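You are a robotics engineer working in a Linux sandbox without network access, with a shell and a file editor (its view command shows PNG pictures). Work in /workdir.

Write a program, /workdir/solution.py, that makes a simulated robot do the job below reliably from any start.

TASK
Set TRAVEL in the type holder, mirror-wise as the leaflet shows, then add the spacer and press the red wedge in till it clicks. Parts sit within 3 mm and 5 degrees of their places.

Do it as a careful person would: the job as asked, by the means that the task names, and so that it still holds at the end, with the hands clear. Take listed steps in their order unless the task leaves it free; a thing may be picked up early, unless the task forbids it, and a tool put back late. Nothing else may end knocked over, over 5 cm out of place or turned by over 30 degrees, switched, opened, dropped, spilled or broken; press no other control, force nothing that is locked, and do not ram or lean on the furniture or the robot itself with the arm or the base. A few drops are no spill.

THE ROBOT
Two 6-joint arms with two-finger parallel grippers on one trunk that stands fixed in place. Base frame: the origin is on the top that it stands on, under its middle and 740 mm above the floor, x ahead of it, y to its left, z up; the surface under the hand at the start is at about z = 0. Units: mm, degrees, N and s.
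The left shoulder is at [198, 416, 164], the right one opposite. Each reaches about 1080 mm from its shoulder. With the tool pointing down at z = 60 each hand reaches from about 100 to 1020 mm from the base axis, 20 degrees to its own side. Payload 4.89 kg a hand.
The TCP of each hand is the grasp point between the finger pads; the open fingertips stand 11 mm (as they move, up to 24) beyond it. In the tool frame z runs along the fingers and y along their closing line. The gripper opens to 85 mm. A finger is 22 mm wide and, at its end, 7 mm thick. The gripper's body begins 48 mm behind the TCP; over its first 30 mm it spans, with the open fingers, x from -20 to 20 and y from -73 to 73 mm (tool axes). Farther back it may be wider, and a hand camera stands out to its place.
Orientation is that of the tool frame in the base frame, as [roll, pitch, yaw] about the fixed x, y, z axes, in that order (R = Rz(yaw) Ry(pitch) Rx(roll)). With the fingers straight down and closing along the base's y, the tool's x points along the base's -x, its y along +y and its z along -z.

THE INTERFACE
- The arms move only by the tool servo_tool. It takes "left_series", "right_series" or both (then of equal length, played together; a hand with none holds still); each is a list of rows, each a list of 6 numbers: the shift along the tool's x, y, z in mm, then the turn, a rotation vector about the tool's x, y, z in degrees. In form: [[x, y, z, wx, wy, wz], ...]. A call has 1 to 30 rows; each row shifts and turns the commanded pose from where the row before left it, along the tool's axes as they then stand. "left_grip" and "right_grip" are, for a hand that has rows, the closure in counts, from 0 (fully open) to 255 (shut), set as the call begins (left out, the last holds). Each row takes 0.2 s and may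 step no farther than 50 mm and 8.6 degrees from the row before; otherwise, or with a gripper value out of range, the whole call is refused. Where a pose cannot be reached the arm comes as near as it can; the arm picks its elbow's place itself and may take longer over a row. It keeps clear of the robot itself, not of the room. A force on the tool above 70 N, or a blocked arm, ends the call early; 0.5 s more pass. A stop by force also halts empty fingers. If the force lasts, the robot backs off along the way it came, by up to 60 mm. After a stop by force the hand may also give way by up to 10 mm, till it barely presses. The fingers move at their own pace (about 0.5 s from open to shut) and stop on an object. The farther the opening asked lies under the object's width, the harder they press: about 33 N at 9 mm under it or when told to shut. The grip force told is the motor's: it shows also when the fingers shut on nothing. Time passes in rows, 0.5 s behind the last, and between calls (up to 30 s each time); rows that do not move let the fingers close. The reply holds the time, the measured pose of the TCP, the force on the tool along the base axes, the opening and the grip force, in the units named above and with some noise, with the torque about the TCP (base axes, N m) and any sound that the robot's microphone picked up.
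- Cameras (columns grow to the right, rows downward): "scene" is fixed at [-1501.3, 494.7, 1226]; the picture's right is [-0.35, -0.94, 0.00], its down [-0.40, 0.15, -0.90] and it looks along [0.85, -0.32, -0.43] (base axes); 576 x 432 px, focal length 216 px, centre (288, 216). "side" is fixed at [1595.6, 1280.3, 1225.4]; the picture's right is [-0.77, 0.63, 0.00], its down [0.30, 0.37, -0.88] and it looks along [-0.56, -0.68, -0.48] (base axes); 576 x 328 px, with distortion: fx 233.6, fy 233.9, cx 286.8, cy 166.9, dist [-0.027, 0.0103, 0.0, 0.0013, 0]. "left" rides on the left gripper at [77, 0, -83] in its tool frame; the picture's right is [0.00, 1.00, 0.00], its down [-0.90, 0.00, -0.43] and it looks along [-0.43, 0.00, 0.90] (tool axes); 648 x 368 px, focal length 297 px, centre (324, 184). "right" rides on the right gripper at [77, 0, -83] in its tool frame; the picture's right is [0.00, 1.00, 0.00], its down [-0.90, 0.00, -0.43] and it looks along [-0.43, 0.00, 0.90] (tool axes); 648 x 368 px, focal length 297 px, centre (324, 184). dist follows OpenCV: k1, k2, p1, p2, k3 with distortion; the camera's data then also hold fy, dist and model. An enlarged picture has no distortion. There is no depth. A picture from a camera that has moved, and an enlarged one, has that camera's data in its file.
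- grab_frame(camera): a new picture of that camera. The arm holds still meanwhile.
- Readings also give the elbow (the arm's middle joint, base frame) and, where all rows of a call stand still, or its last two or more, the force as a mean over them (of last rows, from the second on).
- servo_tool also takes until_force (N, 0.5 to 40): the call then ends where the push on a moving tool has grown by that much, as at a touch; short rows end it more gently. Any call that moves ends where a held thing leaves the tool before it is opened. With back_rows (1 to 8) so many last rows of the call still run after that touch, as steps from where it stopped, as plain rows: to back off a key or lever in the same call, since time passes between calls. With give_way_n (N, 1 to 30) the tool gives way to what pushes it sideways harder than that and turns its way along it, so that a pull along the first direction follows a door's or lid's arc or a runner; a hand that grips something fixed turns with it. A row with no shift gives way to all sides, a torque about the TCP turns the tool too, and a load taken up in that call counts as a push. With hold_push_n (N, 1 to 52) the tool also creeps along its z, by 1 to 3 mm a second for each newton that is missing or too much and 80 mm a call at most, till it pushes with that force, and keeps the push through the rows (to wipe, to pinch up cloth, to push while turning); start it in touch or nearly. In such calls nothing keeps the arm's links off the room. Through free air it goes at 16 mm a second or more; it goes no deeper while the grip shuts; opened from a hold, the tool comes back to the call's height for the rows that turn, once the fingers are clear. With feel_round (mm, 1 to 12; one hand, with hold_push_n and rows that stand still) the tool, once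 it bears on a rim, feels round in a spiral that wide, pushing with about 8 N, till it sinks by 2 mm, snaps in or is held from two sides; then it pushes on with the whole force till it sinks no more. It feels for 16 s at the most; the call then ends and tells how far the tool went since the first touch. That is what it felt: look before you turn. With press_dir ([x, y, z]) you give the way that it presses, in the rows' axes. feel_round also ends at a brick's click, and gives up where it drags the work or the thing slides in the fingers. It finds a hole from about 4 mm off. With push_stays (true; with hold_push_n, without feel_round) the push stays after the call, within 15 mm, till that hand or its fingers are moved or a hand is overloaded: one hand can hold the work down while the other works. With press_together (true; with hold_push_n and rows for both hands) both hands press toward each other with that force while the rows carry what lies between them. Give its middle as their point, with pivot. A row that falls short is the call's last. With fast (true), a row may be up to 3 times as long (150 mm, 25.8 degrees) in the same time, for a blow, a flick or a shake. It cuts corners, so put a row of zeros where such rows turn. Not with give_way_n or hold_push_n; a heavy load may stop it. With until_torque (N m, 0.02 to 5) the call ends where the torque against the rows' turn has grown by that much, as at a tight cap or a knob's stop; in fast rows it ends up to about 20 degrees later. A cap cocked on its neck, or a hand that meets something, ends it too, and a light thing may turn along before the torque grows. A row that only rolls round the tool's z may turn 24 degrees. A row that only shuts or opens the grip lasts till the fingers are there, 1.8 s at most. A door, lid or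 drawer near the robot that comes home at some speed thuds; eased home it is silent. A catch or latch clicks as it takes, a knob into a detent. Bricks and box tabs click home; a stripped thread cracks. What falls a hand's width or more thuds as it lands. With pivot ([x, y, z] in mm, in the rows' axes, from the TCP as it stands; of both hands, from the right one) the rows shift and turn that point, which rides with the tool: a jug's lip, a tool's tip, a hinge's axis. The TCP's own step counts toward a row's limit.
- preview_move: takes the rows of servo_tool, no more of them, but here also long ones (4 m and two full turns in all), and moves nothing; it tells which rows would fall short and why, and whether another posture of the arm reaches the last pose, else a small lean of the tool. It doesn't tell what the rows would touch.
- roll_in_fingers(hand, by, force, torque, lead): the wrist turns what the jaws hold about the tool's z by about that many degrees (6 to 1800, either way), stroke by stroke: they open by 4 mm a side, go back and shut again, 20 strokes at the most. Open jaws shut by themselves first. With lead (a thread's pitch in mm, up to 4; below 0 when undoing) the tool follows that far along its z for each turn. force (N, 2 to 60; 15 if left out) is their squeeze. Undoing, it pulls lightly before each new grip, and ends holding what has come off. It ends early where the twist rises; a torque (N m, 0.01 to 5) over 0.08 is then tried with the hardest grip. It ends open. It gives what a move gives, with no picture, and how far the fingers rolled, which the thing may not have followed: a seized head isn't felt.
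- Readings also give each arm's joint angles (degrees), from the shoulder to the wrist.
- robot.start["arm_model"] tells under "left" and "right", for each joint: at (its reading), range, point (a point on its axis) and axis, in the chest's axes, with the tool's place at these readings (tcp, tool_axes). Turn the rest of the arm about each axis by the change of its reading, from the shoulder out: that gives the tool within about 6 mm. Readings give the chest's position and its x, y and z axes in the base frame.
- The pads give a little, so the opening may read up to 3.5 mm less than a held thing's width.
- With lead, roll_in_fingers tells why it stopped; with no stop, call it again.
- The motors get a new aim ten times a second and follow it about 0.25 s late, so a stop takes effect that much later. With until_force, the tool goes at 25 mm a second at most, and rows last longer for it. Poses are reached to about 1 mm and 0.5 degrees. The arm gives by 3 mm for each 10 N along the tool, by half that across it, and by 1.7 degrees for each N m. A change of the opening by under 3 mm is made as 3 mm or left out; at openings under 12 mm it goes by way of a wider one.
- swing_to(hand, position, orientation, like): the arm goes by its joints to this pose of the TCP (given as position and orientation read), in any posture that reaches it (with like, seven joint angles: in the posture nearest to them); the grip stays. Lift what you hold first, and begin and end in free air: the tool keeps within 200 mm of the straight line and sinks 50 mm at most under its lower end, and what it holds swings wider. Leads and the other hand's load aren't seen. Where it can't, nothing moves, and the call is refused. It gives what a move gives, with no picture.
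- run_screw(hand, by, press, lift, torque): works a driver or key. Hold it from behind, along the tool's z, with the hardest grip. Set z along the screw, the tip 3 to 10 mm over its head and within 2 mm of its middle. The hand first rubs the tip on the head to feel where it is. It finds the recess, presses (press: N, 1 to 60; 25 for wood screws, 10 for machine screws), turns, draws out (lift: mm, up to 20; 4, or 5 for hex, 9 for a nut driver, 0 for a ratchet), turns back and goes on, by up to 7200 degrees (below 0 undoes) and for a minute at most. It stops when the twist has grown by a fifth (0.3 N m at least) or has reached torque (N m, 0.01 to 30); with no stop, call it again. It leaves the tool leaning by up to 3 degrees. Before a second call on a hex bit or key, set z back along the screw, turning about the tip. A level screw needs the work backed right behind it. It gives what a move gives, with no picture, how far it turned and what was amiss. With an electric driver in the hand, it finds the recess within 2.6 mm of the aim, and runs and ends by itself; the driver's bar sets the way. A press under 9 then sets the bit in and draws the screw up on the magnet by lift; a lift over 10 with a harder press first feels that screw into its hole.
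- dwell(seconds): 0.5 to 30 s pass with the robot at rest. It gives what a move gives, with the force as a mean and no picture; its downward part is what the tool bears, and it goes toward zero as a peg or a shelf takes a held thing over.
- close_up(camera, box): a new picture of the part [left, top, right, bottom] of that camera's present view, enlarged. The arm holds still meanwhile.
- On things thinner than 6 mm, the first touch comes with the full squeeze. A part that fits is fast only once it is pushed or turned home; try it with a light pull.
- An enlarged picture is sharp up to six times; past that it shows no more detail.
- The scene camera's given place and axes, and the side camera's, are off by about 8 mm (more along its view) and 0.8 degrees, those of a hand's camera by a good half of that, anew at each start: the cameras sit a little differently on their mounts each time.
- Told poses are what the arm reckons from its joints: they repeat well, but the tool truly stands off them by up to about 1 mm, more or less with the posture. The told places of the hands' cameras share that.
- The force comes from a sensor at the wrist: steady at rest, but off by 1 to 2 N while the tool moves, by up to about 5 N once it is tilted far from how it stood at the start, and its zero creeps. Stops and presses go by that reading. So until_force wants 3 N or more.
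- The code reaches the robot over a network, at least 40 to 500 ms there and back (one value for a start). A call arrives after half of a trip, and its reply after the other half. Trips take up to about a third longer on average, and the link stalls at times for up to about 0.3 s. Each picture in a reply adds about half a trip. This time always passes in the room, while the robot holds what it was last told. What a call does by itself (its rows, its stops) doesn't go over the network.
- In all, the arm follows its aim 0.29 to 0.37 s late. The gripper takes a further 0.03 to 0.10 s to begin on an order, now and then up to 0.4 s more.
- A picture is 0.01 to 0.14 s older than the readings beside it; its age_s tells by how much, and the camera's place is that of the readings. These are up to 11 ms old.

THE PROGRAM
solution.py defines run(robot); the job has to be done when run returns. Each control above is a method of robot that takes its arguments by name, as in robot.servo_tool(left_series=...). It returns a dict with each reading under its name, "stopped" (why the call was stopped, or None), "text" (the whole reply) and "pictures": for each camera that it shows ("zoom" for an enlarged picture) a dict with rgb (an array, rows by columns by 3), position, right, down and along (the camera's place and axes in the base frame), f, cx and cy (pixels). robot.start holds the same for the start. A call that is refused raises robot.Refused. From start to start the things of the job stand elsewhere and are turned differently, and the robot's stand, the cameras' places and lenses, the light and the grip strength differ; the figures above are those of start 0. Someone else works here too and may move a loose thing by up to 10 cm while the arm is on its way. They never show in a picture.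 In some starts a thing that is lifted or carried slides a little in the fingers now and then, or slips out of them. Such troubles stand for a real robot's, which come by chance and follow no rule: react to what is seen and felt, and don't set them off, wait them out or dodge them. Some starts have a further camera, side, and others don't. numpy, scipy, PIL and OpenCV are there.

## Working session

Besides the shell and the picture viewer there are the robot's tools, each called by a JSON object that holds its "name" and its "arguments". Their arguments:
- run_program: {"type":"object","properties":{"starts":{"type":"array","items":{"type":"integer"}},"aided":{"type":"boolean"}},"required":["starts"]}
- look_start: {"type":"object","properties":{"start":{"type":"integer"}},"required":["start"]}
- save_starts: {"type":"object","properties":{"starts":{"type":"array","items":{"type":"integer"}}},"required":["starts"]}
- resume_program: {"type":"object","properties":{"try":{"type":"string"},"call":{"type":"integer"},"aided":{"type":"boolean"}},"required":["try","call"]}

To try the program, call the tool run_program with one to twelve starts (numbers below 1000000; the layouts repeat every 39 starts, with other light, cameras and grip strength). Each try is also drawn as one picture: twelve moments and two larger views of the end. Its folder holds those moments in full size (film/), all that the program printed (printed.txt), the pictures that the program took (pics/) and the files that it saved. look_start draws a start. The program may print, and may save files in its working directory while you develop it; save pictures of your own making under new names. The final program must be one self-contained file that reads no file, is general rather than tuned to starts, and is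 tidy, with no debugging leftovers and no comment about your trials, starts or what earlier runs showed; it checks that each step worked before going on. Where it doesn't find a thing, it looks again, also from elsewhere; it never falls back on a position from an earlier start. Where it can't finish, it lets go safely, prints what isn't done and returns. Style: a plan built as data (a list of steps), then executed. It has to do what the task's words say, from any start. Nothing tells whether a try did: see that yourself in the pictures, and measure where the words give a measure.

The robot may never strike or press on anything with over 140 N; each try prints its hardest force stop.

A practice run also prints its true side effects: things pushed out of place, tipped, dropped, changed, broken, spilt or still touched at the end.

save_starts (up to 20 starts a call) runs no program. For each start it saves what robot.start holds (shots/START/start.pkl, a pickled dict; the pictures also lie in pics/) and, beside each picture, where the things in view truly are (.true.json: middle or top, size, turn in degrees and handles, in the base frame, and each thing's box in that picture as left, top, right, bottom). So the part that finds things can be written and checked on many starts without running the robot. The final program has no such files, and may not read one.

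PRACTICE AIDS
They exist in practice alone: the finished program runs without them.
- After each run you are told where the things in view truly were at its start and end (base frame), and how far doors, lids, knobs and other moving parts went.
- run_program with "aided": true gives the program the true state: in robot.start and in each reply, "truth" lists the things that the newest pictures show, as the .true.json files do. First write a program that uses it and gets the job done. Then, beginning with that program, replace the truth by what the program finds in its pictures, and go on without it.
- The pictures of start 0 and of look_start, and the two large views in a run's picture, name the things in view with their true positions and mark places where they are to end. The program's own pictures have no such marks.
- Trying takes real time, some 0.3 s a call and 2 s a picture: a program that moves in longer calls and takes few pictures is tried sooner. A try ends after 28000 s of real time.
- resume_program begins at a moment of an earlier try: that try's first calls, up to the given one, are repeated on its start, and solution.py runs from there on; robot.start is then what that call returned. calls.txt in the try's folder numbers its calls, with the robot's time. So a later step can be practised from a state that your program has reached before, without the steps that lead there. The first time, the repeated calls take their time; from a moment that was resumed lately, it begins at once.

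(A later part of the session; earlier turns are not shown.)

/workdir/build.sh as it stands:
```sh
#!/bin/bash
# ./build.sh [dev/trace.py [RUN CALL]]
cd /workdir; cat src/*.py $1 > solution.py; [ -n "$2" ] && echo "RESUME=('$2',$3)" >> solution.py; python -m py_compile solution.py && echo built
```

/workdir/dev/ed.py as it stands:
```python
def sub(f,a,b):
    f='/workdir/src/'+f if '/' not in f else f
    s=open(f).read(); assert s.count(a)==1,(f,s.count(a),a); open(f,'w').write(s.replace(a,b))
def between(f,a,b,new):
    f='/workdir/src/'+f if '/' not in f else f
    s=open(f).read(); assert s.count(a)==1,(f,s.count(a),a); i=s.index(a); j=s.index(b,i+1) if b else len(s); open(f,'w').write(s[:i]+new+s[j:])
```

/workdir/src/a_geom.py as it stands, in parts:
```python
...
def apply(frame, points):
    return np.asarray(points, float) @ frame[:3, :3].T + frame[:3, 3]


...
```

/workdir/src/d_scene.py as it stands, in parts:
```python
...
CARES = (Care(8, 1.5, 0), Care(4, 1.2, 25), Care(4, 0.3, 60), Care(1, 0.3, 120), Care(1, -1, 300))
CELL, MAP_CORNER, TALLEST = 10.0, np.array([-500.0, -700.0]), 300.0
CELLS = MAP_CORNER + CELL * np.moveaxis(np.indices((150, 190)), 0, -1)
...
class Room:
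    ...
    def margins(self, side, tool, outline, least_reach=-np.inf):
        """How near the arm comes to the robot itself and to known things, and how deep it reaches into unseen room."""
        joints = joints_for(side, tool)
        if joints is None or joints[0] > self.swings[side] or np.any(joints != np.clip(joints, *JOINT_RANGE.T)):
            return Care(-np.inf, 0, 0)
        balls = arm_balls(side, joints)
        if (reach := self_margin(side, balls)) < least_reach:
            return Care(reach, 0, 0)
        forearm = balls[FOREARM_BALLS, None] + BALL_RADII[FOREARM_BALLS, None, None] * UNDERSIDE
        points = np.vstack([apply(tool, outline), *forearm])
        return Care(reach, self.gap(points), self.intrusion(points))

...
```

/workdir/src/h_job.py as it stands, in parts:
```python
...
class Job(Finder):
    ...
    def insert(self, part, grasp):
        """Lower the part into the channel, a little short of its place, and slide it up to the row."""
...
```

View /tmp/m0.png

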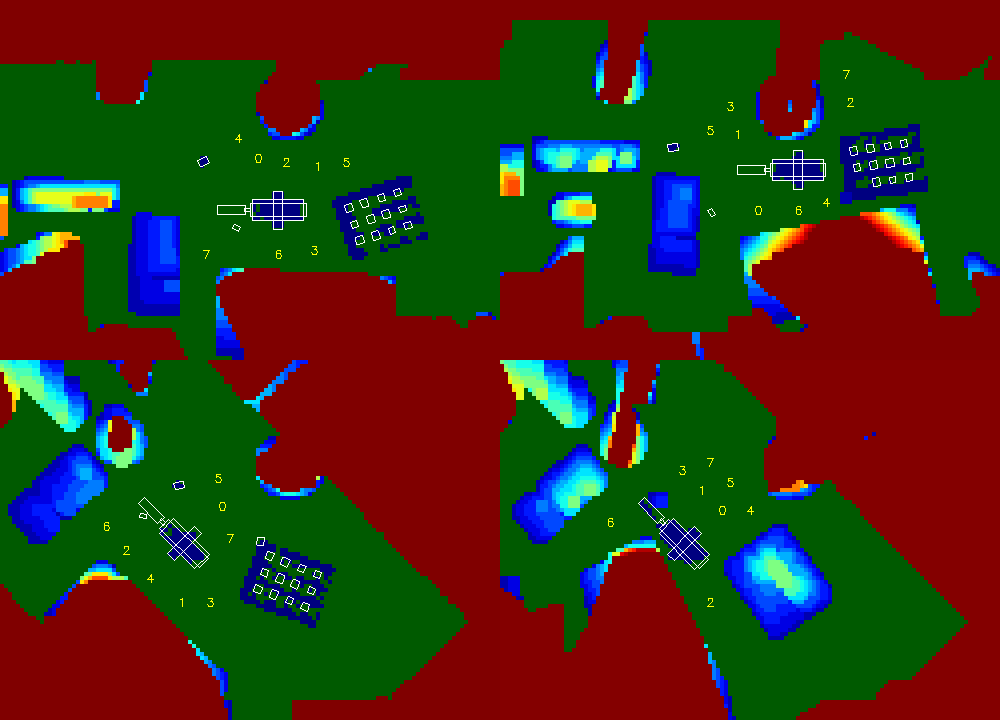

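```bash
cd /workdir; python - <<'E'
import sys; sys.path.insert(0,'dev')
from ed import *
sub('d_scene.py',"np.vstack([apply(tool, outline), *forearm])","np.vstack([apply(tool, outline), forearm[forearm[..., 2] < FOREARM_CLEAR]])")
sub('d_scene.py',"CELL, MAP_CORNER, TALLEST = 10.0, np.array([-500.0, -700.0]), 300.0","CELL, MAP_CORNER, TALLEST, FOREARM_CLEAR = 10.0, np.array([-500.0, -700.0]), 300.0, 170.0")
E
./build.sh dev/trace.py; python dev/t_plan.py | tail -10
```

```text
built
1 H[255. 155.] | T L30m52 | R L0 L30m90 | A L0m90 | V L0m88 | E L0m87 | L L0m86 | s L0 L0m85 | w L24 R0m95 press r0 6s
24 H[219. 440.] | T L0 R20m30 | R L15 R10m12 | A L0 R20m18 | V L0 R20m12 | E L0 R20m8 | L L0 R30m10 | s R30 R30m6 | w R39 R40m8 press l14 2s
3 H[320. 339.] | T L0m59 | R L0m54 | A L0m49 | V L0m45 | E L0m41 | L L0m39 | s R0m37 | w R24 R0m34 press r0 0s
10 H[255. 155.] | T R30m24 | R R0m109 | A R0m121 | V R0m114 | E L30m102 | L L20m96 | s R30 R10m89 | w L15!! L39 R0m94 press r0 6s
23 H[270. 390.] | T L0m11 | R L30 L0m8 | A L10m8 | V L15 R0m23 | E L0 R0m19 | L L0 R0m15 | s R0 R0m10 | w R0 R39 R10m19 press r0 3s
27 H[270. 440.] | T L15 R0m22 | R L15 R0m19 | A L15 R0m14 | V L15 R0m9 | E L15 R10m16 | L L10m27 | s L30 L0m9 | w R0 R39 R20m15 press l0 4s
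13 H[254. 156.] | T L0m95 | R L0m92 | A L0m89 | V L0m87 | E L0m86 | L L0m85 | s L30!!! R0m98 | w L39 R0m94 press r0 22s
19 H[271. 440.] | T L0 R0m23 | R L0 R0m19 | A L0 R0m14 | V L0 L10m16 | E L10m22 | L L10m28 | s R15 L0m10 | w R39 L0m12 press l0 1s
35 H[254. 156.] | T L0m95 | R L0m92 | A L0m90 | V L0m88 | E L0m86 | L L0m85 | s L0 L0m85 press l0 0s
7 H[319. 341.] | T L0m58 | R L0m53 | A L0 L0m48 | V L0m44 | E L0 L0m41 | L L0m38 | s R0m37 | w R0!! R39 R0m33 press r0 5s
```

```bash
cd /workdir && ls && ls runs | tail -5 && wc -l src/* && cat build.sh && cat dev/trace.py
```

```text
__pycache__
build.sh
dev
layouts.txt
pics
runs
shots
solution.py
src
start0
024_start10
024_start13
024_start24
024_start35
024_start7
  238 src/a_geom.py
  142 src/b_kin.py
  302 src/c_vision.py
  134 src/d_scene.py
  132 src/e_arm.py
  147 src/f_plan.py
  157 src/g_look.py
  277 src/h_job.py
 1529 total
#!/bin/bash
# ./build.sh [dev/trace.py [RUN CALL]]
cd /workdir; cat src/*.py $1 > solution.py; [ -n "$2" ] && echo "RESUME=('$2',$3)" >> solution.py; python -m py_compile solution.py && echo built


# ---- development tracing
import pickle, time, traceback, warnings; warnings.simplefilter("ignore")
LOG=[]; PICS=[]; JOB=[]; T0=time.time()
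def note(*a): LOG.append('%6.1f '%(time.time()-T0)+' '.join(str(x) for x in a))
np.set_printoptions(suppress=True,linewidth=200,precision=2)
_pinit=Picture.__init__
def _rec(self,data,correction,tool,opening):
    _pinit(self,data,correction,tool,opening); self.n=len(PICS)
    d={k:v for k,v in data.items() if k!='rgb'}; d['png']=cv2.imencode('.png',self.rgb)[1]
    PICS.append(dict(data=d,tool=tool,opening=opening,correction=correction,side='left' if correction is JOB[0].arms['left'].correction else 'right')); note('   pic',self.n,'f',round(self.focal))
Picture.__init__=_rec
def short(x):
    if isinstance(x,Part): return x.name
    if isinstance(x,Picture): return 'pic%d'%x.n
    if isinstance(x,Fit): return 'Fit(%s %.2f %s)'%(short(x.at),x.share,x.evidence)
    if isinstance(x,Grasp): return 'G(%s w%.0f c%.0f)'%(short(x.tool),x.width,x.cost)
    if isinstance(x,np.ndarray) and x.shape==(4,4): return '%s%s'%(x[:3,3].round(1),Rotation.from_matrix(x[:3,:3]).as_euler('xyz',degrees=True).round(1))
    if isinstance(x,(list,tuple)): return '['+','.join(short(y) for y in x[:8])+']'
    if isinstance(x,float): return '%.2f'%x
    return str(x) if not callable(x) else ''
def wrap(owner,name,after=False):
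    f=owner[name] if isinstance(owner,dict) else getattr(owner,name)
    def g(*a,**k):
        args=' '.join(short(x) for x in a if not isinstance(x,(Finder,Planner,Arm)))
        if not after: note(name,args)
        r=f(*a,**k)
        if after: note('  ',name,args,'->',short(r))
        return r
    if isinstance(owner,dict): owner[name]=g
    else: setattr(owner,name,g)
for n in 'advance pick insert put_down release press check_row recover leave lose'.split(): wrap(Job,n)
for n in 'find inspect read_letters'.split(): wrap(Finder,n)
for n in 'hints resight'.split(): wrap(Finder,n,True)
wrap(Planner,'next_move',True); wrap(globals(),'rim_in',True); wrap(globals(),'fit_camera',True)
_mh=match_held
def match_held(picture,part,at,tool):
    f=_mh(picture,part,at,tool); note('   held',short(picture),part.name,'%.2f'%f.share,difference(at@shift(*part.middle),f.at@shift(*part.middle)))
    H=JOB[0].scene.holder
    if np.linalg.norm(at[:2,3]-H[:2,3])<75:
        r=refine([picture], RIM_EDGES, H, (0.3, 1.5, 0, 0, 0, 0.5)); note('   rim %.2f'%r.share,r.evidence,difference(H,r.at))
    return f
_conf=Finder.confirms
def conf(picture,part,fit):
    r=_conf(picture,part,fit); H=JOB[0].scene.holder
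    note('     confirms',short(picture),part.name,short(fit),'leg %.2f'%legibility(picture,part,fit.at) if part.outlines else '',r,difference(H@part.place,fit.at) if np.linalg.norm(fit.at[:3,3]-H[:3,3])<70 else ''); return r
Finder.confirms=staticmethod(conf)
_send=Arm.send
def send(self,poses,opening=None,**o):
    r=_send(self,poses,opening,**o); job=JOB[0]; extra=''
    if job.held and job.scene.holder is not None:
        part,grasp,_=job.held; d=difference(job.scene.holder@part.place,self.tool@np.linalg.inv(grasp.tool))
        if np.linalg.norm(d[:3])<45: extra='slot %s'%d[:3]
    note('     send',self.side,len(poses),'open',opening,o,'->',short(self.tool),'miss',difference(poses[-1],self.tool)[:3].round(1),'F',self.force,'w',self.opening,extra,r or '',self.sounds-{'None'} or '')
    return r
Arm.send=send
_att=attempt
SNAPS={}; CALLS=[0]
def snapshot():
    j=JOB[0]; sc=j.scene; nm=lambda d:{p.name:v for p,v in d.items()}
    SNAPS[CALLS[0]]=pickle.dumps(dict(holder=sc.holder,places=nm(sc.places),spares=sc.spares,case=sc.case,heights=sc.heights,bare=sc.bare,pictures=[p.n for p in sc.pictures],side=j.arm.side,
        arms={s:(a.correction,a.calibrated,a.aim,a.sounds) for s,a in j.arms.items()},traces=nm(j.traces),flat={k:getattr(j,k) for k in ('failures','surveyed','checked','clicked')}))
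def restore(j,run,call):
    d=pickle.load(open('/workdir/runs/%s/trace.pkl'%run,'rb')); s=pickle.loads(d['snaps'][call]); sc=j.scene; P={p.name:p for p in j.parts}; CALLS[0]=call
    sc.holder,sc.spares,sc.case,sc.heights,sc.bare=[s[k] for k in 'holder spares case heights bare'.split()]
    sc.places={P[k]:v for k,v in s['places'].items()}; j.traces={P[k]:v for k,v in s['traces'].items()}; j.__dict__.update(s['flat']); j.arm=j.arms[s['side']]
    for k,a in j.arms.items(): a.correction[:],a.calibrated,a.aim,a.sounds=s['arms'][k]
    for n in s['pictures']:
        e=d['pics'][n]; data=dict(e['data']); data['rgb']=cv2.imdecode(data.pop('png'),1); sc.pictures.append(Picture(data,j.arms[e['side']].correction,e['tool'],e['opening']))
class Counted:
    def __init__(s,r): s.r=r
    def __getattr__(s,k):
        v=getattr(s.r,k)
        if k in ('start','Refused'): return v
        def g(**a): CALLS[0]+=1; return v(**a)
        return g
def attempt(name,action):
    if not JOB[0].held: snapshot()
    note('STEP',name,'call',CALLS[0])
    def act():
        try: action()
        except Trouble as e: note('TROUBLE',name,e); raise
    return _att(name,act)
_jinit=Job.__init__
def jinit(self,*a):
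    JOB.append(self); _jinit(self,*a)
    if 'RESUME' in globals(): restore(self,*RESUME)
Job.__init__=jinit
_run=run
def run(robot):
    try: _run(Counted(robot))
    except Exception: note(traceback.format_exc()); print(traceback.format_exc()[-700:])
    finally:
        open('log.txt','w').write('\n'.join(LOG)); sc=JOB[0].scene
        pickle.dump(dict(snaps=SNAPS,pics=PICS,holder=sc.holder,places={p.name:a for p,a in sc.places.items()},spares=sc.spares,heights=sc.heights,bare=sc.bare),open('trace.pkl','wb'))
        print('%d pics %.0fs swing %d'%(len(PICS),time.time()-T0,sc.swing('right')))
```

```bash
cd /workdir && cat src/a_geom.py src/b_kin.py src/c_vision.py
```

```text
"""Set TRAVEL mirror-wise in the type holder, add the spacer and press the wedge home.

Units are mm, degrees and N.  A pose is a 4 x 4 matrix in the base frame.  The holder's
frame lies in the middle of its rim, x toward the handle, z up.  A part's frame lies in the
middle of its foot and has the holder's axes once the part is set.
"""
import contextlib
import functools
import itertools
from collections import Counter, namedtuple

import cv2
import numpy as np
from scipy import ndimage
from scipy.optimize import least_squares
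from scipy.spatial.distance import cdist
from scipy.spatial.transform import Rotation

WORD = 'TRAVEL'
UP = np.array([0.0, 0.0, 1.0])


class Trouble(Exception):
    """A step did not work out."""


class OutOfReach(Trouble):
    """The arm fell short of its aim."""


# ---------------------------------------------------------------- poses

def pose(rotation=np.eye(3), position=(0, 0, 0)):
    result = np.eye(4)
    result[:3, :3], result[:3, 3] = rotation, position
    return result


def turn(axis, degrees):
    """The pose that turns about x, y or z."""
    c, s = np.cos(np.radians(degrees)), np.sin(np.radians(degrees))
    i, j = {'x': (1, 2), 'y': (2, 0), 'z': (0, 1)}[axis]
    result = np.eye(4)
    result[i, i], result[i, j], result[j, i], result[j, j] = c, -s, s, c
    return result


def shift(x, y, z):
    return pose(position=(x, y, z))


def twist(six):
    """The pose for a shift and a rotation vector."""
    return pose(Rotation.from_rotvec(six[3:6], degrees=True).as_matrix(), six[:3])


def difference(a, b):
    """Shift and rotation vector from pose a to pose b, in a's axes."""
    step = np.linalg.inv(a) @ b
    return np.r_[step[:3, 3], Rotation.from_matrix(step[:3, :3]).as_rotvec(degrees=True)]


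def nudged(start, six):
    """The pose shifted, and turned about its own origin, in base axes."""
    return pose(twist(six)[:3, :3] @ start[:3, :3], start[:3, 3] + six[:3])


def apply(frame, points):
    return np.asarray(points, float) @ frame[:3, :3].T + frame[:3, 3]


def raised(start, height):
    return shift(0, 0, height) @ start


def angle_between(a, b):
    return np.degrees(np.arccos(np.clip(np.dot(a, b), -1, 1)))


def tool_pose(position, heading, pitch=0.0):
    """Fingers down, the camera toward the heading, the fingertips swung its way by pitch."""
    return shift(*position) @ turn('z', heading) @ turn('x', 180) @ turn('y', pitch)


def box_corners(low, high):
    return np.array(list(itertools.product(*zip(low, high))), float)


# ---------------------------------------------------------------- the things of the job

RIM_HEIGHT = 37.0
CHANNEL_DEPTH = 11.0
CHANNEL_HEAD = 57.9
CASE_FLOOR = 5.0
BODY_DEPTH = 17.0
BODY_HEIGHT = 22.0
RELIEF = 2.0
HOLDER_BOXES = (
    ((-69.9, -16.1, -17), (69.9, 16.1, 0)),
    ((-63, -26, -37), (63, 26, -8)),
    ((-12, -48, -37), (12, 48, -29)),
    ((69, -4, -13), (84, 4, -4)),
    ((82, -11, -20), (152, 11, 2)),
)

# Body width and the outline of the raised letter seen from above, in tenths of a mm.
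GLYPHS = {
    'T': (15.3, [[-67, 67, -67, 30, -58, 30, -53, 56, -16, 56, -16, -56, -38, -60, -38, -67,
                 38, -67, 38, -60, 16, -56, 16, 56, 53, 56, 58, 30, 67, 30, 67, 67]]),
    'R': (16.35, [[72, 67, -12, 67, -25, 63, -41, 54, -49, 36, -48, 16, -37, 0, -23, -8, -59, -57,
                   -72, -60, -72, -67, -28, -67, 7, -11, 24, -11, 24, -56, 8, -60, 8, -67, 72, -67,
                   72, -60, 56, -56, 56, 56, 72, 60],
                  [-10, 52, 4, 56, 24, 56, 24, 1, -2, 2, -14, 10, -18, 20, -18, 39]]),
    'A': (16.9, [[-15, 67, -65, -57, -75, -60, -75, -67, -13, -67, -13, -60, -28, -56, -15, -23,
                  37, -23, 50, -56, 33, -60, 33, -67, 75, -67, 75, -60, 65, -57, 16, 67],
                 [11, 46, 32, -11, -11, -11]]),
    'V': (15.85, [[-70, 67, -70, 60, -58, 57, -7, -67, 7, -67, 60, 57, 70, 60, 70, 67, 13, 67,
                   13, 60, 26, 56, -10, -27, -44, 57, -32, 60, -32, 67]]),
    'E': (14.85, [[-56, 67, -56, 33, -46, 33, -42, 56, 13, 56, 13, 7, -23, 7, -27, 21, -37, 21,
                   -37, -19, -27, -19, -23, -5, 13, -5, 13, -56, -47, -55, -55, -29, -65, -29,
                   -63, -67, 65, -67, 65, -60, 48, -56, 48, 56, 65, 60, 65, 67]]),
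    'L': (14.35, [[-7, 67, -7, 60, 13, 56, 13, -56, -44, -56, -53, -27, -62, -27, -59, -67,
                   62, -67, 62, -60, 45, -56, 45, 56, 62, 60, 62, 67]]),
}


class Edges:
    """Points along a thing's edges, with their directions and the two faces that meet there."""

    def __init__(self, lines, spacing, fewest=0):
        rows = []
        for a, b, face_1, face_2, bright_left in lines:
            a, b = np.array(a, float), np.array(b, float)
            length = np.linalg.norm(b - a)
            count = max(int(length / spacing), fewest)
            rows += [np.r_[a + (b - a) * (k + 0.5) / count, (b - a) / length, face_1, face_2, bright_left]
                     for k in range(count)]
        rows = np.array(rows)
        self.points, self.directions, self.faces_1, self.faces_2 = np.split(rows[:, :12], 4, axis=1)
        self.bright_left = rows[:, 12]


def ring(points):
    return zip(points, np.roll(points, -1, axis=0))


def outline_lines(outline, height, hole=False):
    """The edges of a level face that is brighter than what lies round it."""
    if (cv2.contourArea(np.float32(outline), oriented=True) < 0) != hole:
        outline = outline[::-1]
    return [((*a, height), (*b, height), UP, UP, 1) for a, b in ring(outline)]


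def prism_lines(profile):
    """The edges of a counter-clockwise (x, z) profile drawn out over the channel's width."""
    normals = [np.array([b[1] - a[1], 0, a[0] - b[0]]) / np.linalg.norm(b - a) for a, b in ring(profile)]
    half, lines = BODY_DEPTH / 2, []
    for k, (a, b) in enumerate(ring(profile)):
        lines.append(((a[0], -half, a[1]), (a[0], half, a[1]), normals[k - 1], normals[k], 0))
        lines += [((a[0], side * half, a[1]), (b[0], side * half, b[1]), normals[k], (0, side, 0), 0)
                  for side in (-1, 1)]
    return lines, normals


class Part:
    """A letter, the spacer or the wedge: its shape and its place in the holder."""

    def __init__(self, name, profile, head, outlines=(), alike=(np.eye(4),)):
        self.name, self.outlines, self.alike = name, outlines, alike
        self.profile = np.array(profile, float)
        self.width, self.body_height = np.ptp(self.profile, axis=0)
        self.height = self.body_height + (RELIEF if outlines else 0)
        self.middle = np.array([0, 0, self.body_height / 2])
        self.place = shift(head - self.width / 2, 0, -CHANNEL_DEPTH)
        self.corners = np.array([(x, side * BODY_DEPTH / 2, z and self.height)
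                                 for x, z in self.profile for side in (-1, 1)])
        lines, normals = prism_lines(self.profile)
        self.faces = normals + [np.array([0.0, side, 0.0]) for side in (-1, 1)]
        self.closings = [face for face in self.faces if not (outlines and face[2])
                         and any(face @ other < -0.999 for other in self.faces)]
        lattice = itertools.product(*[np.arange(low + 0.5, high, 1.5) for low, high
                                      in zip(self.corners.min(0), self.corners.max(0))])
        self.inner = np.array([(x, y, z) for x, y, z in lattice
                               if cv2.pointPolygonTest(np.float32(self.profile), (x, z), False) > 0])
        self.body_edges = Edges(lines, 2.0)
        for k, outline in enumerate(outlines):
            lines += outline_lines(outline, self.height, hole=k > 0)
        self.edges = Edges(lines, 1.5)

    def resting(self, face, x, y, yaw, support):
        """The pose with that face down on a level support, the middle over (x, y)."""
        axis = np.cross(face, -UP)
        size = np.linalg.norm(axis)
        axis = axis / size if size > 1e-6 else np.array([0.0, 1.0, 0.0])
        lying = turn('z', yaw) @ twist(np.r_[0, 0, 0, axis * angle_between(face, -UP)])
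        middle = apply(lying, self.middle)
        return shift(x - middle[0], y - middle[1], support - self.lowest(lying)) @ lying

    def lowest(self, at):
        return apply(at, self.corners)[:, 2].min()

    def face_down(self, at):
        return int(np.argmin(np.array(self.faces) @ at[2, :3]))

    def relief(self, step):
        """Level points over the letter's face and how much of each the letter covers."""
        fine = 0.05
        size = np.round(np.array([self.width - 0.6, BODY_DEPTH - 0.6]) / step).astype(int)
        canvas = np.zeros(np.round(size[::-1] * step / fine).astype(int), np.float32)
        centre = np.array(canvas.shape[::-1]) / 2 - 0.5
        cv2.fillPoly(canvas, [np.round(o / fine + centre).astype(np.int32) for o in self.outlines], 1.0)
        x, y = np.meshgrid(*[(np.arange(n) - (n - 1) / 2) * step for n in size])
        cover = cv2.resize(canvas, tuple(size), interpolation=cv2.INTER_AREA)
        return np.dstack([x, y, np.full_like(x, self.height)]), cover


def make_parts():
    """The parts in the order of the leaflet, from the handle's end on."""
    def block(width, height):
        return [(-width / 2, 0), (width / 2, 0), (width / 2, height), (-width / 2, height)]

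    parts, head = [], CHANNEL_HEAD
    for letter in WORD:
        width, outlines = GLYPHS[letter]
        outlines = [np.reshape(o, (-1, 2)) / 10 for o in outlines]
        parts.append(Part(letter, block(width, BODY_HEIGHT), head, outlines))
        head -= width
    over = shift(0, 0, 20) @ turn('y', 180)
    parts.append(Part('spacer', block(12, 20), head,
                      alike=(np.eye(4), turn('z', 180), over, turn('z', 180) @ over)))
    parts.append(Part('wedge', [(-1.7, 0), (6.75, 0), (6.75, 22), (-6.75, 22)], head - 12))
    return parts


RIM_CORNERS = np.array([(-1, -1, 0), (1, -1, 0), (1, 1, 0), (-1, 1, 0)]) * (69.85, 16.05, 0)
RIM_EDGES = Edges(outline_lines(RIM_CORNERS[:, :2], 0), 3.0, fewest=30)


# ---------------------------------------------------------------- the robot's build

ARM_FOOT = np.array([60.0, -420.0, 164.0])
SIDE_OFFSET, UPPER_ARM, FOREARM, WRIST, HAND = 134.0, 425.0, 392.0, 100.0, 242.0
JOINT_RANGE = np.array([(-170, 170), (-50, 100), (12, 162), (-60, 265), (10, 170), (-168, 168)])
MIRROR = {'right': np.eye(4), 'left': np.diag([1.0, -1.0, 1.0, 1.0])}
CAMERA = np.array([77.0, 0.0, -83.0])
CAMERA_PITCH = 25.6
CAMERA_POSE = shift(*CAMERA) @ turn('y', -CAMERA_PITCH) @ turn('z', 90)
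FOCAL, PICTURE_SIZE = 297.0, np.array([648.0, 368.0])
PAD_WIDTH, PAD_THICKNESS, PAD_ROUNDING = 22.0, 7.0, 4.5
FULL_OPENING = 85.0
PARKED = {'left': tool_pose((-300, 700, 380), 330), 'right': tool_pose((400, -300, 400), 180)}
HEAD_POST, HEAD_POST_RADIUS = np.array([-30.0, 0.0]), 36.0

# Each link as a row of balls: its frame, its two ends, the number of balls and their radius.
LINKS = (
    (0, (0, 0, -140), (0, 0, 0), 4, 80),
    (0, (0, 50, 0), (0, 155, 0), 3, 78),
    (1, (0, 137, -370), (0, 137, -60), 7, 63),
    (1, (0, 0, 0), (0, 150, 0), 4, 42),
    (2, (0, 7, -330), (0, 7, -60), 6, 50),
    (2, (0, 0, 0), (0, 134, 0), 3, 71),
    (3, (0, 0, -280), (0, 0, -100), 5, 62),
    (3, (80, 0, -100), (80, 0, -100), 1, 22),
    (3, (0, 0, -50), (0, 0, 0), 2, 38),
)
BALL_FRAMES = np.concatenate([[frame] * count for frame, _, _, count, _ in LINKS])
BALL_PLACES = np.concatenate([np.linspace((*a, 1), (*b, 1), count) for _, a, b, count, _ in LINKS])
BALL_RADII = np.concatenate([[radius] * count for _, _, _, count, radius in LINKS])
TRUNK_BALLS, FOREARM_BALLS, HAND_BALLS = slice(0, 14), slice(18, 27), slice(24, None)
UNDERSIDE = np.array([apply(turn('z', heading) @ turn('y', slope), (0.85, 0, 0))
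                      for heading in range(0, 360, 45) for slope in (0, 40, 75)])


def tip_reach(opening):
    """How far the fingertips stand beyond the TCP."""
    return np.interp(opening, (0, 18, 25, 31, 45, 65, 85), (23.9, 24.2, 23.8, 23.3, 21.4, 17.4, 10.8))


def finger_hulls(opening):
    """Corner sets, in the tool frame, of the pads, their backs and their links."""
    gap, tip, hulls = opening / 2, tip_reach(opening), []
    for side in (-1, 1):
        pad = box_corners((-11, gap, tip - 38), (11, gap + PAD_THICKNESS, tip))
        back = box_corners((-7.5, gap + 6, tip - 38), (7.5, gap + 13.5, tip - 6))
        link = np.r_[box_corners((-14, gap, tip - 45), (14, gap + 24, tip - 36)),
                     box_corners((-20, 5, -78), (20, 73, -60))]
        hulls += [corners * (1, side, 1) for corners in (pad, back, link)]
    return hulls


def pad_points(opening, spacing):
    """Points over a pad's face with its rounded corners, as (x, 0, z) in the tool frame."""
    half = PAD_WIDTH / 2
    x, back = np.meshgrid(np.linspace(-half, half, int(PAD_WIDTH / spacing) + 1), np.arange(0, 30, spacing))
    outward = np.maximum(np.abs(x) - half + PAD_ROUNDING, 0)
    back = back + PAD_ROUNDING - np.sqrt(PAD_ROUNDING ** 2 - outward ** 2)
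    return np.column_stack([x.ravel(), 0 * x.ravel(), tip_reach(opening) - back.ravel()])


@functools.lru_cache(None)
def hand_points(opening):
    """Points over the outside of the whole hand, in the tool frame."""
    def shell(low, high, spacing=11):
        points = np.array(list(itertools.product(*[np.linspace(a, b, int((b - a) / spacing) + 2)
                                                   for a, b in zip(low, high)])))
        return points[(np.isclose(points, low) | np.isclose(points, high)).any(1)]

    gap, tip = opening / 2, tip_reach(opening)
    finger = np.vstack([pad_points(opening, 4.4) + (0, gap + y, 0) for y in (0, PAD_THICKNESS)]
                       + [shell((-7.5, gap + 13, tip - 30), (7.5, gap + 13.5, tip - 6), 7),
                          shell((-14, gap, tip - 45), (14, gap + 24, tip - 36))])
    body = [(44 * np.cos(a), 44 * np.sin(a), z) for a in np.radians(range(0, 360, 18)) for z in range(-80, -300, -20)]
    return np.vstack([finger, finger * (1, -1, 1), body, shell((-20, -73, -78), (20, 73, -48)),
                      shell((59, -28, -126), (103, 28, -72)), shell((-57, -20, -122), (-35, 20, -80))])


def looking_at(point, distance, heading, pitch):
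    """The tool's pose that puts the point in the middle of its camera's picture."""
    tool = tool_pose((0, 0, 0), heading, pitch)
    return shift(*(point - apply(tool @ CAMERA_POSE, (0, 0, distance)))) @ tool


def arm_frames(joints):
    """Shoulder, elbow, wrist and the tool's pose of an arm built like the right one."""
    j1, j2, j3, j4, j5, j6 = joints
    shoulder = shift(*ARM_FOOT) @ turn('z', j1)
    elbow = shoulder @ turn('y', j2) @ shift(0, 0, UPPER_ARM)
    wrist = elbow @ turn('y', j3) @ shift(0, 0, FOREARM)
    tool = (wrist @ turn('y', -j4) @ shift(WRIST, SIDE_OFFSET, 0) @ turn('x', 90 - j5)
            @ turn('y', 180) @ turn('z', j6) @ shift(0, 0, HAND))
    return shoulder, elbow, wrist, tool


def tool_at(side, joints):
    return MIRROR[side] @ arm_frames(joints)[3] @ MIRROR[side]


def joints_for(side, tool):
    """The joint angles for a tool pose, elbow up and wrist outward; None beyond reach."""
< truncated lines 340-413 >
...self.told = pose(np.column_stack([data['right'], data['down'], data['along']]), data['position'])
        self.focal, self.centre = data['f'], np.array([data['cx'], data['cy']]) - 0.5
        self.correction, self.slopes = correction, {}
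        self.in_view = 1 - self.silhouette(apply(tool, hull) for hull in finger_hulls(opening))
        self.in_view[:2] = self.in_view[-2:] = self.in_view[:, :2] = self.in_view[:, -2:] = 0

    @property
    def camera(self):
        return self.told @ twist(self.correction)

    def project(self, points, camera=None):
        camera = self.camera if camera is None else camera
        local = (points - camera[:3, 3]) @ camera[:3, :3]
        return self.centre + self.focal * local[..., :2] / np.maximum(local[..., 2:], 1)

    def on_level(self, pixels, height):
        camera = self.camera
        flat = (pixels - self.centre) / self.focal
        rays = np.concatenate([flat, np.ones_like(flat[..., :1])], axis=-1) @ camera[:3, :3].T
        return camera[:3, 3] + rays * (height - camera[2, 3]) / np.minimum(rays[..., 2:], -0.05)

    def scale(self, point):
        """Pixels to the mm at that point."""
        camera = self.camera
        return self.focal / max((point - camera[:3, 3]) @ camera[:3, 2], 20)

    def shows(self, points):
        return sample(self.in_view, self.project(points)) > 0.9

    def silhouette(self, hulls):
        mask = np.zeros(self.rgb.shape[:2], np.float32)
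        for hull in hulls:
            pixels = np.clip(self.project(hull), -9000, 9000).round().astype(np.int32)
            cv2.fillConvexPoly(mask, cv2.convexHull(pixels), 1.0)
        return mask

    def slope(self, blur):
        """The gradient of whichever colour changes most, as the height of a step."""
        blur = max(0.8, round(blur * 2) / 2)
        if blur not in self.slopes:
            smooth = cv2.GaussianBlur(self.rgb / np.float32(130), (0, 0), blur)
            both = np.stack([cv2.Sobel(smooth, -1, *order, ksize=1) for order in ((1, 0), (0, 1))], axis=-1)
            strongest = (both ** 2).sum(-1).argmax(-1)[..., None, None]
            self.slopes[blur] = np.take_along_axis(both, strongest, 2)[:, :, 0] * np.float32(1.25 * blur)
        return self.slopes[blur]

    def edge_view(self, edges, at):
        """The edge points that face the camera: their numbers, pixels and normals."""
        camera, points = self.camera, apply(at, edges.points)
        toward = (camera[:3, 3] - points) @ at[:3, :3]
        toward /= np.linalg.norm(toward, axis=1, keepdims=True)
        facing = np.maximum((toward * edges.faces_1).sum(1), (toward * edges.faces_2).sum(1)) > 0.15
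        pixels = self.project(points, camera)
        along = self.project(points + edges.directions @ at[:3, :3].T, camera) - pixels
        length = np.linalg.norm(along, axis=1)
        shown = np.flatnonzero(facing & (length > 0.3 * length.max()) & (sample(self.in_view, pixels) > 0.9))
        return shown, pixels[shown], along[shown, ::-1] * (1, -1) / length[shown, None]

    def edges_found(self, edges, at, reach, hidden=None):
        """Where the edges show within reach: model points, pixels, normals and the steps' heights."""
        shown, pixels, normals = self.edge_view(edges, at)
        if hidden and len(shown):
            keep = ~hidden(apply(at, edges.points[shown]), self.camera[:3, 3])
            shown, pixels, normals = shown[keep], pixels[keep], normals[keep]
        scale = self.scale(at[:3, 3])
        offsets = np.linspace(-1, 1, 41)
        span = max(reach * scale, 1.5)
        trail = pixels[:, None] + span * offsets[:, None] * normals[:, None]
        steps = (sample(self.slope(0.12 * scale), trail) * normals[:, None]).sum(-1)
        steps = np.where(edges.bright_left[shown, None] > 0, steps, np.abs(steps))
        peaks = np.zeros_like(steps)
        peaks[:, 1:-1] = steps[:, 1:-1] * (steps[:, 1:-1] >= np.maximum(steps[:, :-2], steps[:, 2:]))
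        best = (np.minimum(peaks, 0.3 + 0.1 * peaks) * (1 - 0.6 * offsets ** 2)).argmax(1)
        rows = np.arange(len(shown))
        return edges.points[shown], trail[rows, best], normals, peaks[rows, best]


FAINTEST_EDGE, EDGE_NOISE = 0.035, 0.5
Fit = namedtuple('Fit', 'at share evidence')


def refine(pictures, edges, at, freedom, axes=np.eye(3), reaches=(1.5, 0.8, 0.6), hidden=None):
    """Fit a thing's pose to the pictures' edges; freedom is how far it may shift and turn in those axes.

    Gives the pose, the share of its edges that were found in place, and by how many they outnumber the missing.
    """
    pivot = pose(axes, apply(at, edges.points.mean(0)))
    local = np.linalg.inv(pivot) @ at
    free = np.flatnonzero(freedom)
    stiffness = np.array(freedom, float)[free] ** -2
    scales = [picture.scale(pivot[:3, 3]) for picture in pictures]
    values = np.zeros(6)

    def misses(values, found):
        placed = pivot @ twist(values) @ local
        return np.concatenate([((picture.project(apply(placed, points)) - pixels) * normals).sum(1) / scale
                               for picture, scale, (points, pixels, normals, _) in zip(pictures, scales, found)])

    for reach in reaches:
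        found = [picture.edges_found(edges, pivot @ twist(values) @ local, reach, hidden) for picture in pictures]
        strong = np.concatenate([steps for *_, steps in found]) > FAINTEST_EDGE
        if strong.sum() < 8:
            return Fit(at, 0.0, -np.inf)
        miss = misses(values, found)
        slopes = np.column_stack([(misses(values + 0.01 * np.eye(6)[k], found) - miss) / 0.01 for k in free])
        change = np.zeros(len(free))
        for spread in np.array([1.0, 0.5, 0.3, 0.3]) * reach:
            weighted = slopes.T * strong / (1 + ((miss + slopes @ change) / spread) ** 2) / EDGE_NOISE ** 2
            change = -np.linalg.solve(weighted @ slopes + np.diag(stiffness),
                                      weighted @ miss + stiffness * values[free])
        values[free] += change
    in_place = strong & (np.abs(misses(values, found)) < max(0.35, 0.7 / min(scales)))
    return Fit(pivot @ twist(values) @ local, in_place.mean(), in_place.sum() - (~in_place).sum())


def holder_guesses(picture):
    """Poses at which the picture's colours suggest the holder, the likeliest first."""
    step, level = 2.5, 20.0
    x, y = np.meshgrid(np.arange(-150, 900, step), np.arange(-450, 1050, step))
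    pixels = picture.project(np.dstack([x, y, np.full_like(x, level)]))
    ground = np.clip(sample(greenness(picture.tone), pixels), -0.35, 0.12)
    u, v = np.meshgrid(*[np.arange(-70, 71) * step] * 2)
    best, best_yaw = np.full(ground.shape, -1.0), np.zeros(ground.shape)
    for yaw in range(0, 360, 6):
        along, across, _ = np.moveaxis(apply(turn('z', -yaw), np.dstack([u, v, 0 * u])), -1, 0)
        pattern = np.zeros(u.shape, np.float32)
        for (low, high), value in reversed(list(zip(HOLDER_BOXES, (-0.4, -1.0, -1.0, -0.4, -0.7)))):
            pattern[(along > low[0]) & (along < high[0]) & (across > low[1]) & (across < high[1])] = value
        pattern = cv2.GaussianBlur(pattern, (0, 0), 1.0) - cv2.GaussianBlur(pattern, (0, 0), 8.0)
        score = cv2.filter2D(ground, -1, pattern / np.linalg.norm(pattern))
        best_yaw[score > best] = yaw
        best = np.maximum(best, score)
    rows, columns = np.nonzero(best == ndimage.maximum_filter(best, 41))
    for k in np.argsort(-best[rows, columns])[:3]:
        cell = rows[k], columns[k]
        yield shift(x[cell], y[cell], RIM_HEIGHT) @ turn('z', best_yaw[cell]), best[cell]


def search(pictures, edges, poses, span, step, plane=np.eye(3)[:2]):
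    """Try each pose at shifts up to span in that plane; give them best first, each at its best shift."""
    steps = np.arange(-span, span + 0.1, step)
    shifts = np.array(list(itertools.product(steps, steps))) @ plane
    middle = apply(poses[0], edges.points.mean(0))
    totals, counts = np.zeros((len(poses), len(shifts))), np.zeros((len(poses), 1))
    for picture in pictures:
        slope = picture.slope(0.55 * step * picture.scale(middle))
        field = slope / (np.linalg.norm(slope, axis=2, keepdims=True) + np.float32(0.12))
        moves = picture.project(middle + shifts) - picture.project(middle)
        for k, at in enumerate(poses):
            shown, pixels, normals = picture.edge_view(edges, at)
            agreement = np.einsum('snk,nk->sn', sample(field, pixels + moves[:, None]), normals)
            totals[k] += (agreement * np.where(edges.bright_left[shown] > 0, np.abs(agreement), agreement)).sum(1)
            counts[k] += len(shown)
    scores = totals / (counts + 5)
    return [shift(*shifts[scores[k].argmax()]) @ poses[k] for k in np.argsort(-scores.max(1))]


def rim_in(picture, guess):
    """The rim's fit in this one picture."""
    at = search([picture], RIM_EDGES, [guess @ turn('z', yaw) for yaw in range(-6, 7, 2)], 16, 2)[0]
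    return refine([picture], RIM_EDGES, at, (5, 5, 5, 1, 1, 3), reaches=(3, 1.5, 0.8))


def fit_camera(sightings, holder, doubt, correction):
    """Correct the camera's mount so that the sightings of the rim's corners agree; give the holder's pose.

    The holder may be off by doubt (mm).  A sighting that will not agree is taken off the list.
    """
    def placed(values):
        return nudged(holder, np.r_[values[6:9], 0, 0, values[9]])

    def misses(values):
        corners = apply(placed(values), RIM_CORNERS)
        return np.array([(picture.project(corners, picture.told @ twist(values)) - pixels).ravel()
                         / (1 + 0.2 * picture.scale(holder[:3, 3])) for picture, pixels in sightings])

    def residuals(values):
        return np.r_[misses(values).ravel() * 2, values[:6] / MOUNT_DOUBT, values[6:] / doubt,
                     (placed(values)[2, 3] - RIM_HEIGHT) / 0.3]

    while True:
        values = least_squares(residuals, np.r_[correction, np.zeros(4)], loss='soft_l1', f_scale=1.5).x
        worst = np.abs(misses(values)).max(1)
        if worst.max() < 3 or len(sightings) == 1:
            correction[:] = values[:6]
            return placed(values)
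        del sightings[worst.argmax()]


def coloured_like(part, tone, ground):
    """Where the colours are those of the part, given the colours of the ground round about."""
    if part.name == 'wedge':
        return (redness(tone) > 0.42) & (yellowness(tone) < 0.8 * redness(tone))
    if part.name == 'spacer':
        unlike = np.hypot(greenness(tone - ground), yellowness(tone - ground)) > 0.07
        return unlike & (np.abs(greenness(tone)) < 0.07) & (redness(tone) < 0.06) & (yellowness(tone) < 0.06)
    return (yellowness(tone) > np.maximum(yellowness(ground), 0.08) + 0.04) & (redness(tone) < 0.55 * yellowness(tone))


def spots(picture, part, height, covered):
    """Pixels at which the colours suggest such a part outside the covered hulls, the likeliest first."""
    scale = picture.scale(picture.on_level(PICTURE_SIZE / 2, height))
    shrink = min(1.0, 0.9 / scale)
    scale *= shrink
    small, free = (cv2.resize(image, None, fx=shrink, fy=shrink, interpolation=cv2.INTER_AREA)
                   for image in (picture.rgb, picture.in_view * (1 - picture.silhouette(covered))))
    tone, ground = (np.log(image + np.float32(25))
                    for image in (cv2.GaussianBlur(small, (0, 0), 0.7), cv2.medianBlur(small, int(25 * scale) * 2 + 1)))
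    alike = free * coloured_like(part, tone, ground)
    bare = np.maximum(1 - free, (greenness(tone) > TABLE_GREEN - 0.02) | (yellowness(tone) > 0.07))
    xx, xy, yy = (ndimage.gaussian_filter(alike, 8 * scale, order) for order in ((2, 0), (1, 1), (0, 2)))
    roundness = -(8 * scale) ** 2 * ((xx + yy) / 2 + np.hypot((xx - yy) / 2, xy))
    strength = roundness * (cv2.GaussianBlur(bare, (0, 0), 20 * scale) > 0.45)
    rows, columns = np.nonzero((strength == ndimage.maximum_filter(strength, int(24 * scale))) & (strength > 0.07))
    order = np.argsort(-strength[rows, columns])
    return (np.column_stack([columns, rows])[order] + 0.5) / shrink - 0.5


def match(pictures, part, poses, span, hidden=None, freedom=(2, 2, 0.5, 0, 0, 8)):
    """The best fit of the part near any of these poses."""
    return max((refine(pictures, part.edges, at, freedom, hidden=hidden)
                for at in search(pictures, part.edges, poses, span, 1.25)[:2]), key=lambda fit: fit.evidence)


def match_resting(pictures, part, point, faces, support, hidden=None):
    """The best fit of the part near that point, turned any way, with one of these faces on the support."""
    return max((match(pictures, part, [part.resting(face, *point[:2], yaw, support) for yaw in range(0, 360, 10)],
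                      8.75, hidden) for face in faces), key=lambda fit: fit.evidence)


def legibility(picture, part, at):
    """How well the face shows this letter where it agrees least: 1 at best, under 0.5 for another letter."""
    step = 0.25
    points, cover = part.relief(step)
    eye = apply(np.linalg.inv(at), picture.camera[:3, 3])
    under = points + (points - eye) * RELIEF / max(eye[2] - part.height, 1)
    used = (np.abs(under[..., :2]) < (part.width / 2 - 0.5, BODY_DEPTH / 2 - 0.5)).all(-1)
    used &= picture.shows(apply(at, points))
    if min(cover[used].sum(), (1 - cover[used]).sum()) < 0.15 * cover.size:
        return 0.0
    seen = sample(picture.rgb[..., 2].astype(np.float32), picture.project(apply(at, points)))
    dark, bright = np.median(seen[used & (cover < 0.1)]), np.median(seen[used & (cover > 0.9)])
    if bright < dark + 12:
        return 0.0
    cover = cv2.GaussianBlur(cover, (0, 0), 0.7 / picture.scale(at[:3, 3]) / step)
    wrong = used * (np.clip((seen - dark) / (bright - dark), 0, 1) - cover)
    return 1 - np.abs(cv2.GaussianBlur(wrong, (0, 0), 0.6 / step)).max()


def match_held(picture, part, at, tool):
    """The best fit of a part that was gripped at that pose and may have slid between the pads since.

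    One picture tells little about depth, so of all places along the line of sight it takes the likeliest: things slide down.
    """
    middle, closing = apply(at, part.middle), tool[:3, 1]
    sight = middle - picture.camera[:3, 3]
    across = np.cross(closing, sight)
    plane = np.array([across / np.linalg.norm(across), closing / 3])
    for angles in ([0], range(-20, 21, 5)):
        poses = [nudged(at @ shift(*part.middle), np.r_[0, 0, 0, closing * angle]) @ shift(*-part.middle)
                 for angle in angles]
        fit = max((refine([picture], part.edges, near, (3, 1, 3, 0, 3, 0), tool[:3, :3], (1.5, 1, 0.8, 0.6))
                   for near in search([picture], part.edges, poses, 7.5, 1.25, plane)[:3] + [at]),
                  key=lambda fit: fit.evidence)
        if fit.share > 0.8:
            break
    weighted = sight * (1, 1, 0.1)
    return fit._replace(at=shift(*sight * (weighted @ (middle - apply(fit.at, part.middle))) / (weighted @ sight)) @ fit.at)
```

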